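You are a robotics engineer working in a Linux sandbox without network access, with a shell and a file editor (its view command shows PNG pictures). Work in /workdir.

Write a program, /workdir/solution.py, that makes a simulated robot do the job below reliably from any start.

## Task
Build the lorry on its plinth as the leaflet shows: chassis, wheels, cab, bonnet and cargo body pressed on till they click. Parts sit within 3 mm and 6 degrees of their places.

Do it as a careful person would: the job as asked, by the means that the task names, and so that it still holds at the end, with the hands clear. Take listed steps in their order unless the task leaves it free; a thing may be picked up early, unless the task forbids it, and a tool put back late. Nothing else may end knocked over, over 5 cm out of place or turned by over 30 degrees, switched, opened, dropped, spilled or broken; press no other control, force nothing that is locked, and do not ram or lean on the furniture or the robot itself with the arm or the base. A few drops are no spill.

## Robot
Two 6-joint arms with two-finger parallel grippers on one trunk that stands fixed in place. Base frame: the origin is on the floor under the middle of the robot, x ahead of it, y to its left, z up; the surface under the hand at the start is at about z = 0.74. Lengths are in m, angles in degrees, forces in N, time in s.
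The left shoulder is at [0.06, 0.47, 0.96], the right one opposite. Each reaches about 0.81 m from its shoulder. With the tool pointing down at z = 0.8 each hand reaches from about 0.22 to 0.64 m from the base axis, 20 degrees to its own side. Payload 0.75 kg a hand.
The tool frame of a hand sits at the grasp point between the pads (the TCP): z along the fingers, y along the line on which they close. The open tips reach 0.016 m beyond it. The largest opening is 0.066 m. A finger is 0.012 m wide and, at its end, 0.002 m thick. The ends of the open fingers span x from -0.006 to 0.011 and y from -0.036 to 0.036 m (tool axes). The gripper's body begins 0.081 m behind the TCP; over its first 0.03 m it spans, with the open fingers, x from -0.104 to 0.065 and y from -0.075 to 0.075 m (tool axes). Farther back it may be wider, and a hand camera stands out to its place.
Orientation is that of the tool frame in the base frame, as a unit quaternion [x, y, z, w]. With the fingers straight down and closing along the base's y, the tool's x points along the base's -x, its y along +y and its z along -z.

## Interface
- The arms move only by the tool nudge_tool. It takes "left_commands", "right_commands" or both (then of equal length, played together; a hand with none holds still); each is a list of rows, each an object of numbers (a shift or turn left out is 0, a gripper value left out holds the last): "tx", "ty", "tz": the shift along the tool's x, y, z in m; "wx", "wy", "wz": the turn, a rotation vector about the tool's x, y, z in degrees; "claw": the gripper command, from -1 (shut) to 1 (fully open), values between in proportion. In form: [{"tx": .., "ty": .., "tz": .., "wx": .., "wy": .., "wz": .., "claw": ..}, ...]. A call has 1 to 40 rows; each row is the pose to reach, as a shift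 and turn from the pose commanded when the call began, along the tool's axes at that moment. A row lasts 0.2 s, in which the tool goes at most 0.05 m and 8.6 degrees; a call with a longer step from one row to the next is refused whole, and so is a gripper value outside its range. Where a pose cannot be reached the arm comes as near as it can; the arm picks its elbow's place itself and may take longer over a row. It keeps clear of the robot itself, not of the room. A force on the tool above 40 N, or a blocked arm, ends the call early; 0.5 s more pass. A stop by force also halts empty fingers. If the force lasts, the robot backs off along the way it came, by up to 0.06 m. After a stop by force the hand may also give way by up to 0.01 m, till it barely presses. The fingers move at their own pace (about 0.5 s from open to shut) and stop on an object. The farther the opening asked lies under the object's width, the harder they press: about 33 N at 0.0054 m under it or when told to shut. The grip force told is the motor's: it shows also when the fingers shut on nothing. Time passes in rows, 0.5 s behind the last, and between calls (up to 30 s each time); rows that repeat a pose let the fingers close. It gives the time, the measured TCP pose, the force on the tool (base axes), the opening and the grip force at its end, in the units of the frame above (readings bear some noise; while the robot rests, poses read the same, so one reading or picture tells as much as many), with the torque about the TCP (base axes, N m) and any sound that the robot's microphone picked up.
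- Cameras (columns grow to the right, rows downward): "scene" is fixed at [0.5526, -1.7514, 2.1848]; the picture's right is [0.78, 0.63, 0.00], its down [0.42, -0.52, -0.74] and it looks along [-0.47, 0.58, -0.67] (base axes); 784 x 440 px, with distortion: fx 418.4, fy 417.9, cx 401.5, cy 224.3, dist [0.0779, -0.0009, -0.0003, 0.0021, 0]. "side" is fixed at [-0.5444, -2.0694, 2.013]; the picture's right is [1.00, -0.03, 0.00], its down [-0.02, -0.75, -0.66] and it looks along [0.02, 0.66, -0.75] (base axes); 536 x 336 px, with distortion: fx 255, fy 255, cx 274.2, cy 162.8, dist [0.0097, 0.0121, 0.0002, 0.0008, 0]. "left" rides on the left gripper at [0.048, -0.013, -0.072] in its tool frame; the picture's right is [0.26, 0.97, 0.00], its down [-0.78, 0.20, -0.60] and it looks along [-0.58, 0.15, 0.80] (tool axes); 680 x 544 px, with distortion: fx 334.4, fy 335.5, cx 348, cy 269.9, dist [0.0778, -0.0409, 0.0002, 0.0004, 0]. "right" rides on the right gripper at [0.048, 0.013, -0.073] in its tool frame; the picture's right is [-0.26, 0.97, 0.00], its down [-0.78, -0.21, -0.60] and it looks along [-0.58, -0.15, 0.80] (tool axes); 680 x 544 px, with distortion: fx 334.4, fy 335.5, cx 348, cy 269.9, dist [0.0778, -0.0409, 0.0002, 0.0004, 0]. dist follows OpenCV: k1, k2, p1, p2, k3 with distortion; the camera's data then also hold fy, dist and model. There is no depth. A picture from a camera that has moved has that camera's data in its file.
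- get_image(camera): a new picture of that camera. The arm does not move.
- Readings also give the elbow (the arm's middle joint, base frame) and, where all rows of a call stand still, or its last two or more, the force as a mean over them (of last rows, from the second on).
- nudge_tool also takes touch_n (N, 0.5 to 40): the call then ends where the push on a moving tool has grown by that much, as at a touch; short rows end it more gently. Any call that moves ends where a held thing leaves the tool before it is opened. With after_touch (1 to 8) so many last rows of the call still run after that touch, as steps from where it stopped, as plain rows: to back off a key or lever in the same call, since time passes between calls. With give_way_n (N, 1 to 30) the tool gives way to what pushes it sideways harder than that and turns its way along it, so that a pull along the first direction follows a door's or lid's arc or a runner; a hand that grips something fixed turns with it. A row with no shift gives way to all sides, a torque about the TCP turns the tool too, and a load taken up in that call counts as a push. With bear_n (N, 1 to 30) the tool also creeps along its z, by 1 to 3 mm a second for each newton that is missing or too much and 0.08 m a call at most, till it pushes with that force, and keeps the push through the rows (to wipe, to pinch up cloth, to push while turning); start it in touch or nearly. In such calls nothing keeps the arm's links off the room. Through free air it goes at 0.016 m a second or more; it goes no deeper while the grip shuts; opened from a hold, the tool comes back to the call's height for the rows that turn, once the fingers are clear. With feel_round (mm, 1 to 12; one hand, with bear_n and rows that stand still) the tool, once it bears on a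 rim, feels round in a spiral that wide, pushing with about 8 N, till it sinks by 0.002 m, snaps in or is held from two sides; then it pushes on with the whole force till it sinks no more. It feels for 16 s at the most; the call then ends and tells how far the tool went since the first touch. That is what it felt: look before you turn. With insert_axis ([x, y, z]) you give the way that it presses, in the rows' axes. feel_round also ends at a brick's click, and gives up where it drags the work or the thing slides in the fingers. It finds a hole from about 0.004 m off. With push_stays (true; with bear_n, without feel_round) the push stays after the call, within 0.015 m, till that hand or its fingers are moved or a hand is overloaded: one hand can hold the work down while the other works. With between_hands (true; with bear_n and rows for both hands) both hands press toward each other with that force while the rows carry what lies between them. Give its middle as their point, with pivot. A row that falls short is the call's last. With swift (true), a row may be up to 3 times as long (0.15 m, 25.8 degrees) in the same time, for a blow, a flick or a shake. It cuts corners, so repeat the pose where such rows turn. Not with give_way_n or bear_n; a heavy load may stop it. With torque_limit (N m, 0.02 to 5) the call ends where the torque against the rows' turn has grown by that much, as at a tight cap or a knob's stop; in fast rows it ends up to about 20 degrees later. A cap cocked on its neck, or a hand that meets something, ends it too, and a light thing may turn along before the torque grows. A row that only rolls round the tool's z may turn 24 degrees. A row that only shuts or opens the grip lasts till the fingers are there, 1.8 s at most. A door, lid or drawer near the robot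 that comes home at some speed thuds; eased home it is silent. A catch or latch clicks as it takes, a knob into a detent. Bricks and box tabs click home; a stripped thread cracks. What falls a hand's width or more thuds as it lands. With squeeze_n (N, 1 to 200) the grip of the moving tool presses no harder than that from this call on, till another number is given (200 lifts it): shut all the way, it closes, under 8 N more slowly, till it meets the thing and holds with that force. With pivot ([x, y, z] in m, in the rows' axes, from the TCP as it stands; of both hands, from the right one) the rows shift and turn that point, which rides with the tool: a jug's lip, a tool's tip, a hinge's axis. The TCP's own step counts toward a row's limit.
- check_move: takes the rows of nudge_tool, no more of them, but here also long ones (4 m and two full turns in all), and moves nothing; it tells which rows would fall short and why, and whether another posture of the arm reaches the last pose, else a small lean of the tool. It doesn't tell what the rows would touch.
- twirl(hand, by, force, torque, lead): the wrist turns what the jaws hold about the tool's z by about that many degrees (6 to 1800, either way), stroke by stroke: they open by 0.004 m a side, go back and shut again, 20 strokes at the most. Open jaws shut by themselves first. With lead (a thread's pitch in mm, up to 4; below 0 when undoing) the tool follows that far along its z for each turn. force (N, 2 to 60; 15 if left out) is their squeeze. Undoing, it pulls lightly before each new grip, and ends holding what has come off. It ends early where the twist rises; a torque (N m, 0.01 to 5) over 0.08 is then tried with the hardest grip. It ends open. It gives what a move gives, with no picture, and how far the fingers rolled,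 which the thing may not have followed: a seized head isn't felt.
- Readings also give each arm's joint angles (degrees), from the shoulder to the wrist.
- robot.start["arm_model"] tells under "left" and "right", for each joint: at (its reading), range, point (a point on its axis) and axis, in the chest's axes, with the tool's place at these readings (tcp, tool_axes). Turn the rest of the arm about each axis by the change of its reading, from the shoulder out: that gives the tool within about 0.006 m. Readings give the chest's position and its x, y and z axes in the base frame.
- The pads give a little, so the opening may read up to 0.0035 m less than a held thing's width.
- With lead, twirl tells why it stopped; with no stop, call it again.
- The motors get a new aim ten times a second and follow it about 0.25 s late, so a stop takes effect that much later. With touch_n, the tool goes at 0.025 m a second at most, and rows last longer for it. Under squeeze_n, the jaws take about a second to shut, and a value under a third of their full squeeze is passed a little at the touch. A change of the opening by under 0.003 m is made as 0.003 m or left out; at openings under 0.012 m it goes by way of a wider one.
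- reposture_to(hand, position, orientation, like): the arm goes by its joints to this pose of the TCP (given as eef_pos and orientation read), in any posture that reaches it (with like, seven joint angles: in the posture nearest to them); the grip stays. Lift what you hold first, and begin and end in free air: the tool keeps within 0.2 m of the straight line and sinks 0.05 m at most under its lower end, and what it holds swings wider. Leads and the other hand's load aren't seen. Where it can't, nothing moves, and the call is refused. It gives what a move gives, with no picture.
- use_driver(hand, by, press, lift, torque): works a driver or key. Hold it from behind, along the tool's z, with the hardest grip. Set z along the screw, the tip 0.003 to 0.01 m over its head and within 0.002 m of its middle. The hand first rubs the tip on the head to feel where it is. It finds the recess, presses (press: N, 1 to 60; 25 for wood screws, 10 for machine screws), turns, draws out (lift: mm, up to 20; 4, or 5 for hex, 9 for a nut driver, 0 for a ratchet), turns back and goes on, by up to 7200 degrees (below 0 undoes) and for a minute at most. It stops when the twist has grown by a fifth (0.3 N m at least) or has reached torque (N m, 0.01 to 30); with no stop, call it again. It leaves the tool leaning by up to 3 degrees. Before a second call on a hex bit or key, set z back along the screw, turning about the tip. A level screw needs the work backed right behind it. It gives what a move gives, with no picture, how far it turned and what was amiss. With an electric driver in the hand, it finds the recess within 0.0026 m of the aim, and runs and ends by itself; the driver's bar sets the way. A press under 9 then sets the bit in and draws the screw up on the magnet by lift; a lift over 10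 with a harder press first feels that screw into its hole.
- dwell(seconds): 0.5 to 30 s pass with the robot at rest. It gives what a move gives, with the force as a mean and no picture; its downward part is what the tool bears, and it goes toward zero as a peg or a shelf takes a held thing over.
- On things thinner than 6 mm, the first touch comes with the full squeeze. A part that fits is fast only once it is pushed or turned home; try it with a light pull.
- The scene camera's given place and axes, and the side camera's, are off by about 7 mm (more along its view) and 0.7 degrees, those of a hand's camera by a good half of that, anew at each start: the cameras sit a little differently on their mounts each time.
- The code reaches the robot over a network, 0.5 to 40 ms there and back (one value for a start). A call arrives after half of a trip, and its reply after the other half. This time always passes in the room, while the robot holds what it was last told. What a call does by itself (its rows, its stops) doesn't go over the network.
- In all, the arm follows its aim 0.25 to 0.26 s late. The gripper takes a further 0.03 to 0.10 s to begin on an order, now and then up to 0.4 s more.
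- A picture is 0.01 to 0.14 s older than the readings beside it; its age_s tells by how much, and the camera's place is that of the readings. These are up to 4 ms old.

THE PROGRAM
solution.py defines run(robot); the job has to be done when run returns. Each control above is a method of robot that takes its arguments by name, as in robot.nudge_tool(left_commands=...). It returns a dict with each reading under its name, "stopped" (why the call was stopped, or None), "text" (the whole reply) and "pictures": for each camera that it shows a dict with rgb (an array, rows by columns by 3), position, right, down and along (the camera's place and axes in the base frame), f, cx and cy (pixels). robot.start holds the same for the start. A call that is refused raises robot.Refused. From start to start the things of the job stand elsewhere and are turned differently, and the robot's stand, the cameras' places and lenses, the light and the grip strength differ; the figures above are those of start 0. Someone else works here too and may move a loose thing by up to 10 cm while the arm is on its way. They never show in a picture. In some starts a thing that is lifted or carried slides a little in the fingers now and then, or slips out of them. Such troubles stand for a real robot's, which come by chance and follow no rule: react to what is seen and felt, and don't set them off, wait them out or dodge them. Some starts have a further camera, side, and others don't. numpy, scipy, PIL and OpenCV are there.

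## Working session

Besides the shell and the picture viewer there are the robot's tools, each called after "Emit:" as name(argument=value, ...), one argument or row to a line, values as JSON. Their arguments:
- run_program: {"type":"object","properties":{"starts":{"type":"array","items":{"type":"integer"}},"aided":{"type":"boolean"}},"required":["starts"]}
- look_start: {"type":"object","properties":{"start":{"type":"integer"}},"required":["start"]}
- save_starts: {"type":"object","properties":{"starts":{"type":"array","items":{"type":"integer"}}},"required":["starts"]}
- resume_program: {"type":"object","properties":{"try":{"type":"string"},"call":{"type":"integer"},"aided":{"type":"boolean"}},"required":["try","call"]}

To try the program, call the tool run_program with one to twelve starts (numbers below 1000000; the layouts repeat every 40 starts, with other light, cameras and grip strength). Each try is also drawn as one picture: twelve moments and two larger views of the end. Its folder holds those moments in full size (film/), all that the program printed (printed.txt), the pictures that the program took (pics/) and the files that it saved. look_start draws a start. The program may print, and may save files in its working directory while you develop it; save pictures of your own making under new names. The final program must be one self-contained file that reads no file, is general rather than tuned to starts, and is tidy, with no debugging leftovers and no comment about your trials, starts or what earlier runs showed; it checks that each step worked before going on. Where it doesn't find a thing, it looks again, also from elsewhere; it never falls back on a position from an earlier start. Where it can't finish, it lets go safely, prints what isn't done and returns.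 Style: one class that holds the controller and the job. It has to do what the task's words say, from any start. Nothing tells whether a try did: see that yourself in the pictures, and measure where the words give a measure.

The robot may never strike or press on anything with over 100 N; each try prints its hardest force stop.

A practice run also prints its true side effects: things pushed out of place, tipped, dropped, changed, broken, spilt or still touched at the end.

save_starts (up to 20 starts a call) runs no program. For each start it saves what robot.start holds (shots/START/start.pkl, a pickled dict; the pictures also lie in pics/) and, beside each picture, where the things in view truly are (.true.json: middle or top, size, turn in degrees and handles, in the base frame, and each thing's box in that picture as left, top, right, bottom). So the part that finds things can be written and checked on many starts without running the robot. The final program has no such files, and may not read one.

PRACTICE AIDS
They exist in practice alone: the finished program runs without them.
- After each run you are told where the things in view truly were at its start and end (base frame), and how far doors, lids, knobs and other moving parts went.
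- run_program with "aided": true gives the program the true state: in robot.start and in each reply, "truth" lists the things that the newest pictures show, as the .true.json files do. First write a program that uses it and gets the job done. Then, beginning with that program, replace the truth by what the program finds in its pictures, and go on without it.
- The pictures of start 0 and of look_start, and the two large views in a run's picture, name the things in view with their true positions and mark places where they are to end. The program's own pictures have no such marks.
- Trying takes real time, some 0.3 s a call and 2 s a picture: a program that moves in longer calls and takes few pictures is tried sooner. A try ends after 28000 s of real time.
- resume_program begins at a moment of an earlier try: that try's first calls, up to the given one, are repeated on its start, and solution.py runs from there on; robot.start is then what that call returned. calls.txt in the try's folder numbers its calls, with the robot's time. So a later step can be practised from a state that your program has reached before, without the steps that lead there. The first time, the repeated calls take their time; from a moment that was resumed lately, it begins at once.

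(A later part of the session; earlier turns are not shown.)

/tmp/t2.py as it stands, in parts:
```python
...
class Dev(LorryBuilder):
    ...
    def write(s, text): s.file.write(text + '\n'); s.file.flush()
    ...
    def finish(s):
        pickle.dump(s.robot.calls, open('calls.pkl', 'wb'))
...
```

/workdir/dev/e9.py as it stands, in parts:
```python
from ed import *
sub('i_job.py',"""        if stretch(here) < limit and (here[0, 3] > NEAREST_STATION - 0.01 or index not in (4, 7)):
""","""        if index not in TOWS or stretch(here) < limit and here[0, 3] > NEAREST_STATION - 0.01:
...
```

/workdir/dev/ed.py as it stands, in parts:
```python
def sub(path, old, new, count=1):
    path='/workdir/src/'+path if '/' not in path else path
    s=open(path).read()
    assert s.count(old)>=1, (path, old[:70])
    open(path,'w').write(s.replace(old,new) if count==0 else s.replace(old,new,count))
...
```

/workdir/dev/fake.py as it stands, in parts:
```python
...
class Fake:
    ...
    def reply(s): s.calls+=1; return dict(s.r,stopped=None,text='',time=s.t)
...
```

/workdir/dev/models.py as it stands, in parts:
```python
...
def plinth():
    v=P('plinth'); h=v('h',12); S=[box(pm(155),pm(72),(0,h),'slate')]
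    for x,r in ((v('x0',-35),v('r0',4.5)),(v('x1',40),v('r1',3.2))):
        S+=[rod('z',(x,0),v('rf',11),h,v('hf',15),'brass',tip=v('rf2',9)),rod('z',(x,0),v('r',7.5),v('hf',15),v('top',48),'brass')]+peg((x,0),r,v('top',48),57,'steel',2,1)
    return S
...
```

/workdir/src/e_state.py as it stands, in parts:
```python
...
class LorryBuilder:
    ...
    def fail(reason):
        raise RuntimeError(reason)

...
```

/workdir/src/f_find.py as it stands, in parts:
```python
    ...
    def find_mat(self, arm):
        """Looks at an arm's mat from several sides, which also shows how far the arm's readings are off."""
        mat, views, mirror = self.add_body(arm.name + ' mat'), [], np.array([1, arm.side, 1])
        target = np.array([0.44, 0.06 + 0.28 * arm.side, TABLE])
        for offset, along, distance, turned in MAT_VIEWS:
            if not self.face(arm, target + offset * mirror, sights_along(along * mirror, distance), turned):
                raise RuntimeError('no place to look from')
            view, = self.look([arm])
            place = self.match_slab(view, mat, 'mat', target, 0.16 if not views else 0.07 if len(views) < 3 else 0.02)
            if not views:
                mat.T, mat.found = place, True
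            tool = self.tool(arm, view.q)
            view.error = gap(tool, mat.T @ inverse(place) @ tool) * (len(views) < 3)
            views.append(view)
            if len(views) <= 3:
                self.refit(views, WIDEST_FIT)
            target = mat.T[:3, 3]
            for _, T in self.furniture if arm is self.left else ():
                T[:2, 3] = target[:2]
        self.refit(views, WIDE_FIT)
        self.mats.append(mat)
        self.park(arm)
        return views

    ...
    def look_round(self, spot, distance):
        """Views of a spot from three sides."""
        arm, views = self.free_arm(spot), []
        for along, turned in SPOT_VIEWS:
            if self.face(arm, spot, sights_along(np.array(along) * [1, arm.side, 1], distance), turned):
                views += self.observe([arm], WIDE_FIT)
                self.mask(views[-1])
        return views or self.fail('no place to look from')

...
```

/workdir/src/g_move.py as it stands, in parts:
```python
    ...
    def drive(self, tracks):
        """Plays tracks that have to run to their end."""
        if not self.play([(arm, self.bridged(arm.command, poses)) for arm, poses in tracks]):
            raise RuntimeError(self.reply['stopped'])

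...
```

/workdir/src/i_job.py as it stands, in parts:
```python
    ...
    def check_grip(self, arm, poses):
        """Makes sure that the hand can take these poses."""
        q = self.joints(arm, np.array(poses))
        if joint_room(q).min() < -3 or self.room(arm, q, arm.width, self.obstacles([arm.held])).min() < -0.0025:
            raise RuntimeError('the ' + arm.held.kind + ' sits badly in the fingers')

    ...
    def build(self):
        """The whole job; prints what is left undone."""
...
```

```bash
cd /workdir; cat > /tmp/e8.py <<'EOF'
from ed import *
sub('f_find.py',"raise RuntimeError('no place to look from')","self.fail('no place to look from')")
sub('g_move.py',"raise RuntimeError(self.reply['stopped'])","self.fail(self.reply['stopped'])")
sub('i_job.py',"raise RuntimeError('the ' + arm.held.kind + ' sits badly in the fingers')","self.fail('the ' + arm.held.kind + ' sits badly in the fingers')")
EOF
dev/py /tmp/e8.py; cat > /tmp/t_sub.py <<'EOF'
LIMIT = 6
class Dev2(Dev):
    def skips(s, index): return index not in (0,1,2,3,4,5,6,7,15)
    def lower(s, index, eyes, twin):
        if index in (1, 3) and s.plinth.home[1, 3] < 0.035 and not getattr(s, 'hit%d' % index, 0):
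            setattr(s, 'hit%d' % index, 1); s.fail('injected')
        super().lower(index, eyes, twin)
def run(robot):
    b = Dev2(robot)
    try:
        b.build()
    except Exception:
        b.write(traceback.format_exc()); print(traceback.format_exc()[-300:])
    b.finish()
EOF
sh dev/mk.sh /tmp/t_sub.py; tail -5 solution.py
```

```text
    try:
        b.build()
    except Exception:
        b.write(traceback.format_exc()); print(traceback.format_exc()[-300:])
    b.finish()
```

Emit:
run_program(
  starts=[77,63,75,57],
  aided=true,
)

```text
start 77: the program ran to its end; ended at 1157 s after 810 calls; force stops 0; side effects: none; picture: runs/038_start77/film.png
truly, at the start (base frame, m): slate plinth middle [0.47, 0.102, 0.768], turned -94.0 degrees; lorry engine middle [0.328, 0.358, 0.765], turned 174.0 degrees; lorry radiator middle [0.322, 0.571, 0.746], turned -163.0 degrees; lorry seat middle [0.53, 0.493, 0.77], turned -25.0 degrees; lorry seat middle [0.508, 0.445, 0.77], turned -90.0 degrees; steering column middle [0.521, 0.359, 0.767], turned 180.0 degrees; lorry windscreen middle [0.6, -0.203, 0.767], turned -90.0 degrees; cab roof middle [0.578, -0.081, 0.756], turned -90.0 degrees; lorry fuel tank middle [0.582, 0.493, 0.763], turned -90.0 degrees; oil drum middle [0.473, -0.083, 0.769], turned 2.0 degrees; oil drum middle [0.518, -0.234, 0.769], turned 3.0 degrees; tailgate middle [0.558, -0.203, 0.761], turned -90.0 degrees; lorry chassis middle [0.458, 0.267, 0.764], turned -90.0 degrees; lorry cab middle [0.578, 0.385, 0.787], turned -90.0 degrees; lorry bonnet middle [0.427, 0.401, 0.773], turned -90.0 degrees; cargo body middle [0.372, -0.083, 0.772], turned -90.0 degrees
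truly, at the end (base frame, m): slate plinth middle [0.473, 0.106, 0.768], turned -94.0 degrees; lorry engine middle [0.377, 0.113, 0.815], turned -94.0 degrees; lorry radiator middle [0.341, 0.115, 0.82], turned -93.0 degrees; lorry seat middle [0.53, 0.493, 0.77], turned -25.0 degrees; lorry seat middle [0.508, 0.445, 0.77], turned -90.0 degrees; steering column middle [0.521, 0.359, 0.767], turned 180.0 degrees; lorry windscreen middle [0.6, -0.203, 0.767], turned -90.0 degrees; cab roof middle [0.578, -0.081, 0.756], turned -90.0 degrees; lorry fuel tank middle [0.582, 0.493, 0.763], turned -90.0 degrees; oil drum middle [0.473, -0.083, 0.769], turned 2.0 degrees; oil drum middle [0.518, -0.234, 0.769], turned 3.0 degrees; tailgate middle [0.558, -0.203, 0.761], turned -90.0 degrees; lorry chassis middle [0.471, 0.106, 0.79], turned -94.0 degrees; lorry cab middle [0.442, 0.108, 0.838], turned -94.0 degrees; lorry bonnet middle [0.427, 0.401, 0.773], turned -90.0 degrees; cargo body middle [0.558, 0.101, 0.822], turned -94.0 degrees
Not done: step 9 (bonnet), step 10 (steering), step 11 (seat), step 12 (seat), step 13 (windscreen), step 14 (roof), step 15 (tank), step 17 (drum), step 18 (drum), step 19 (wheel), step 20 (tailgate)

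start 63: the program ran to its end; ended at 1137 s after 802 calls; force stops 0; side effects: none; picture: runs/038_start63/film.png
truly, at the start (base frame, m): slate plinth middle [0.458, 0.057, 0.768], turned -86.0 degrees; lorry engine middle [0.34, 0.303, 0.765], turned -79.0 degrees; lorry radiator middle [0.312, 0.372, 0.77], turned -123.0 degrees; lorry seat middle [0.508, 0.457, 0.77], turned -90.0 degrees; lorry seat middle [0.541, 0.409, 0.77], turned -80.0 degrees; steering column middle [0.501, 0.342, 0.767], turned -147.0 degrees; lorry windscreen middle [0.586, -0.264, 0.767], turned -91.0 degrees; cab roof middle [0.566, -0.123, 0.756], turned -88.0 degrees; lorry fuel tank middle [0.618, 0.445, 0.763], turned -122.0 degrees; oil drum middle [0.504, -0.118, 0.769], turned -74.0 degrees; oil drum middle [0.566, -0.352, 0.769], turned 113.0 degrees; tailgate middle [0.544, -0.263, 0.761], turned -91.0 degrees; lorry chassis middle [0.458, 0.217, 0.764], turned -90.0 degrees; lorry cab middle [0.578, 0.335, 0.787], turned -90.0 degrees; lorry bonnet middle [0.427, 0.351, 0.773], turned -90.0 degrees; cargo body middle [0.361, -0.139, 0.772], turned -91.0 degrees
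truly, at the end (base frame, m): slate plinth middle [0.46, 0.081, 0.768], turned -87.0 degrees; lorry engine middle [0.364, 0.076, 0.815], turned -87.0 degrees; lorry radiator middle [0.328, 0.074, 0.82], turned 93.0 degrees; lorry seat middle [0.541, 0.41, 0.77], turned -80.0 degrees; lorry windscreen middle [0.586, -0.264, 0.767], turned -91.0 degrees; cab roof middle [0.566, -0.123, 0.756], turned -88.0 degrees; lorry fuel tank middle [0.618, 0.446, 0.763], turned -122.0 degrees; oil drum middle [0.504, -0.118, 0.769], turned -74.0 degrees; oil drum middle [0.566, -0.352, 0.769], turned 113.0 degrees; tailgate middle [0.544, -0.263, 0.761], turned -91.0 degrees; lorry chassis middle [0.458, 0.081, 0.79], turned -87.0 degrees; lorry cab middle [0.429, 0.08, 0.838], turned -87.0 degrees; lorry bonnet middle [0.427, 0.351, 0.773], turned -90.0 degrees; cargo body middle [0.545, 0.085, 0.822], turned -87.0 degrees; lorry wheel middle [0.358, 0.117, 0.781], turned 3.0 degrees; lorry wheel middle [0.543, 0.126, 0.781], turned -177.0 degrees
Not done: step 9 (bonnet), step 10 (steering), step 11 (seat), step 12 (seat), step 13 (windscreen), step 14 (roof), step 15 (tank), step 17 (drum), step 18 (drum), step 19 (wheel), step 20 (tailgate)

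start 75: the program ran to its end; ended at 1492 s after 942 calls; force stops 0; side effects: none; picture: runs/038_start75/film.png
truly, at the start (base frame, m): slate plinth middle [0.476, 0.028, 0.768], turned -91.0 degrees; lorry engine middle [0.323, 0.324, 0.765], turned 15.0 degrees; lorry radiator middle [0.342, 0.408, 0.77], turned -46.0 degrees; lorry seat middle [0.507, 0.393, 0.77], turned -146.0 degrees; lorry seat middle [0.541, 0.531, 0.753], turned -131.0 degrees; steering column middle [0.435, 0.513, 0.749], turned -27.0 degrees; lorry windscreen middle [0.582, -0.261, 0.767], turned -91.0 degrees; cab roof middle [0.562, -0.139, 0.756], turned -91.0 degrees; lorry fuel tank middle [0.582, 0.443, 0.763], turned -90.0 degrees; oil drum middle [0.496, -0.104, 0.769], turned 33.0 degrees; oil drum middle [0.478, -0.278, 0.769], turned -115.0 degrees; tailgate middle [0.54, -0.26, 0.761], turned -91.0 degrees; lorry chassis middle [0.458, 0.217, 0.764], turned -90.0 degrees; lorry cab middle [0.578, 0.335, 0.787], turned -90.0 degrees; lorry bonnet middle [0.415, 0.346, 0.773], turned 88.0 degrees; cargo body middle [0.319, -0.131, 0.772], turned 177.0 degrees
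truly, at the end (base frame, m): slate plinth middle [0.477, 0.045, 0.768], turned -90.0 degrees; lorry engine middle [0.382, 0.045, 0.815], turned -90.0 degrees; lorry radiator middle [0.346, 0.045, 0.82], turned -90.0 degrees; lorry seat middle [0.507, 0.393, 0.77], turned -146.0 degrees; lorry seat middle [0.541, 0.531, 0.753], turned -131.0 degrees; steering column middle [0.435, 0.513, 0.749], turned -27.0 degrees; lorry windscreen middle [0.582, -0.261, 0.767], turned -91.0 degrees; cab roof middle [0.562, -0.139, 0.756], turned -91.0 degrees; lorry fuel tank middle [0.582, 0.443, 0.763], turned -90.0 degrees; oil drum middle [0.496, -0.104, 0.769], turned 33.0 degrees; oil drum middle [0.478, -0.278, 0.769], turned -115.0 degrees; tailgate middle [0.54, -0.26, 0.761], turned -91.0 degrees; lorry chassis middle [0.475, 0.045, 0.79], turned -90.0 degrees; lorry cab middle [0.446, 0.045, 0.838], turned -90.0 degrees; lorry bonnet middle [0.467, 0.304, 0.773], turned 87.0 degrees; cargo body middle [0.562, 0.045, 0.822], turned -90.0 degrees
Setback: the fingers cannot get at the chassis
Setback: injected
Setback: injected
Not done: step 9 (bonnet), step 10 (steering), step 11 (seat), step 12 (seat), step 13 (windscreen), step 14 (roof), step 15 (tank), step 17 (drum), step 18 (drum), step 19 (wheel), step 20 (tailgate)

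start 57: the program ran to its end; ended at 1371 s after 910 calls; force stops 0; side effects: none; picture: runs/038_start57/film.png
truly, at the start (base frame, m): slate plinth middle [0.456, 0.024, 0.768], turned -88.0 degrees; lorry engine middle [0.338, 0.317, 0.765], turned -90.0 degrees; lorry radiator middle [0.341, 0.4, 0.77], turned 8.0 degrees; lorry seat middle [0.492, 0.453, 0.77], turned -63.0 degrees; lorry seat middle [0.417, 0.523, 0.753], turned -75.0 degrees; steering column middle [0.52, 0.395, 0.767], turned -110.0 degrees; lorry windscreen middle [0.6, -0.253, 0.767], turned -90.0 degrees; cab roof middle [0.578, -0.131, 0.756], turned -90.0 degrees; lorry fuel tank middle [0.582, 0.443, 0.763], turned -90.0 degrees; oil drum middle [0.505, -0.127, 0.769], turned 19.0 degrees; oil drum middle [0.338, -0.301, 0.769], turned 27.0 degrees; tailgate middle [0.558, -0.253, 0.761], turned -90.0 degrees; lorry chassis middle [0.458, 0.217, 0.764], turned -90.0 degrees; lorry cab middle [0.578, 0.335, 0.787], turned -90.0 degrees; lorry bonnet middle [0.429, 0.333, 0.773], turned 75.0 degrees; cargo body middle [0.372, -0.133, 0.772], turned -90.0 degrees
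truly, at the end (base frame, m): slate plinth middle [0.455, 0.038, 0.768], turned -88.0 degrees; lorry engine middle [0.359, 0.035, 0.815], turned -88.0 degrees; lorry radiator middle [0.323, 0.034, 0.82], turned -88.0 degrees; lorry seat middle [0.492, 0.453, 0.77], turned -63.0 degrees; lorry seat middle [0.417, 0.523, 0.753], turned -75.0 degrees; steering column middle [0.52, 0.395, 0.767], turned -110.0 degrees; lorry windscreen middle [0.6, -0.253, 0.767], turned -90.0 degrees; cab roof middle [0.578, -0.131, 0.756], turned -90.0 degrees; lorry fuel tank middle [0.582, 0.443, 0.763], turned -90.0 degrees; oil drum middle [0.505, -0.127, 0.769], turned 19.0 degrees; oil drum middle [0.338, -0.301, 0.769], turned 27.0 degrees; tailgate middle [0.558, -0.253, 0.761], turned -90.0 degrees; lorry chassis middle [0.453, 0.038, 0.79], turned -88.0 degrees; lorry cab middle [0.424, 0.037, 0.838], turned -88.0 degrees; lorry bonnet middle [0.429, 0.333, 0.773], turned 75.0 degrees; cargo body middle [0.54, 0.041, 0.822], turned -88.0 degrees
Setback: injected
Setback: injected
Not done: step 9 (bonnet), step 10 (steering), step 11 (seat), step 12 (seat), step 13 (windscreen), step 14 (roof), step 15 (tank), step 17 (drum), step 18 (drum), step 19 (wheel), step 20 (tailgate)
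```

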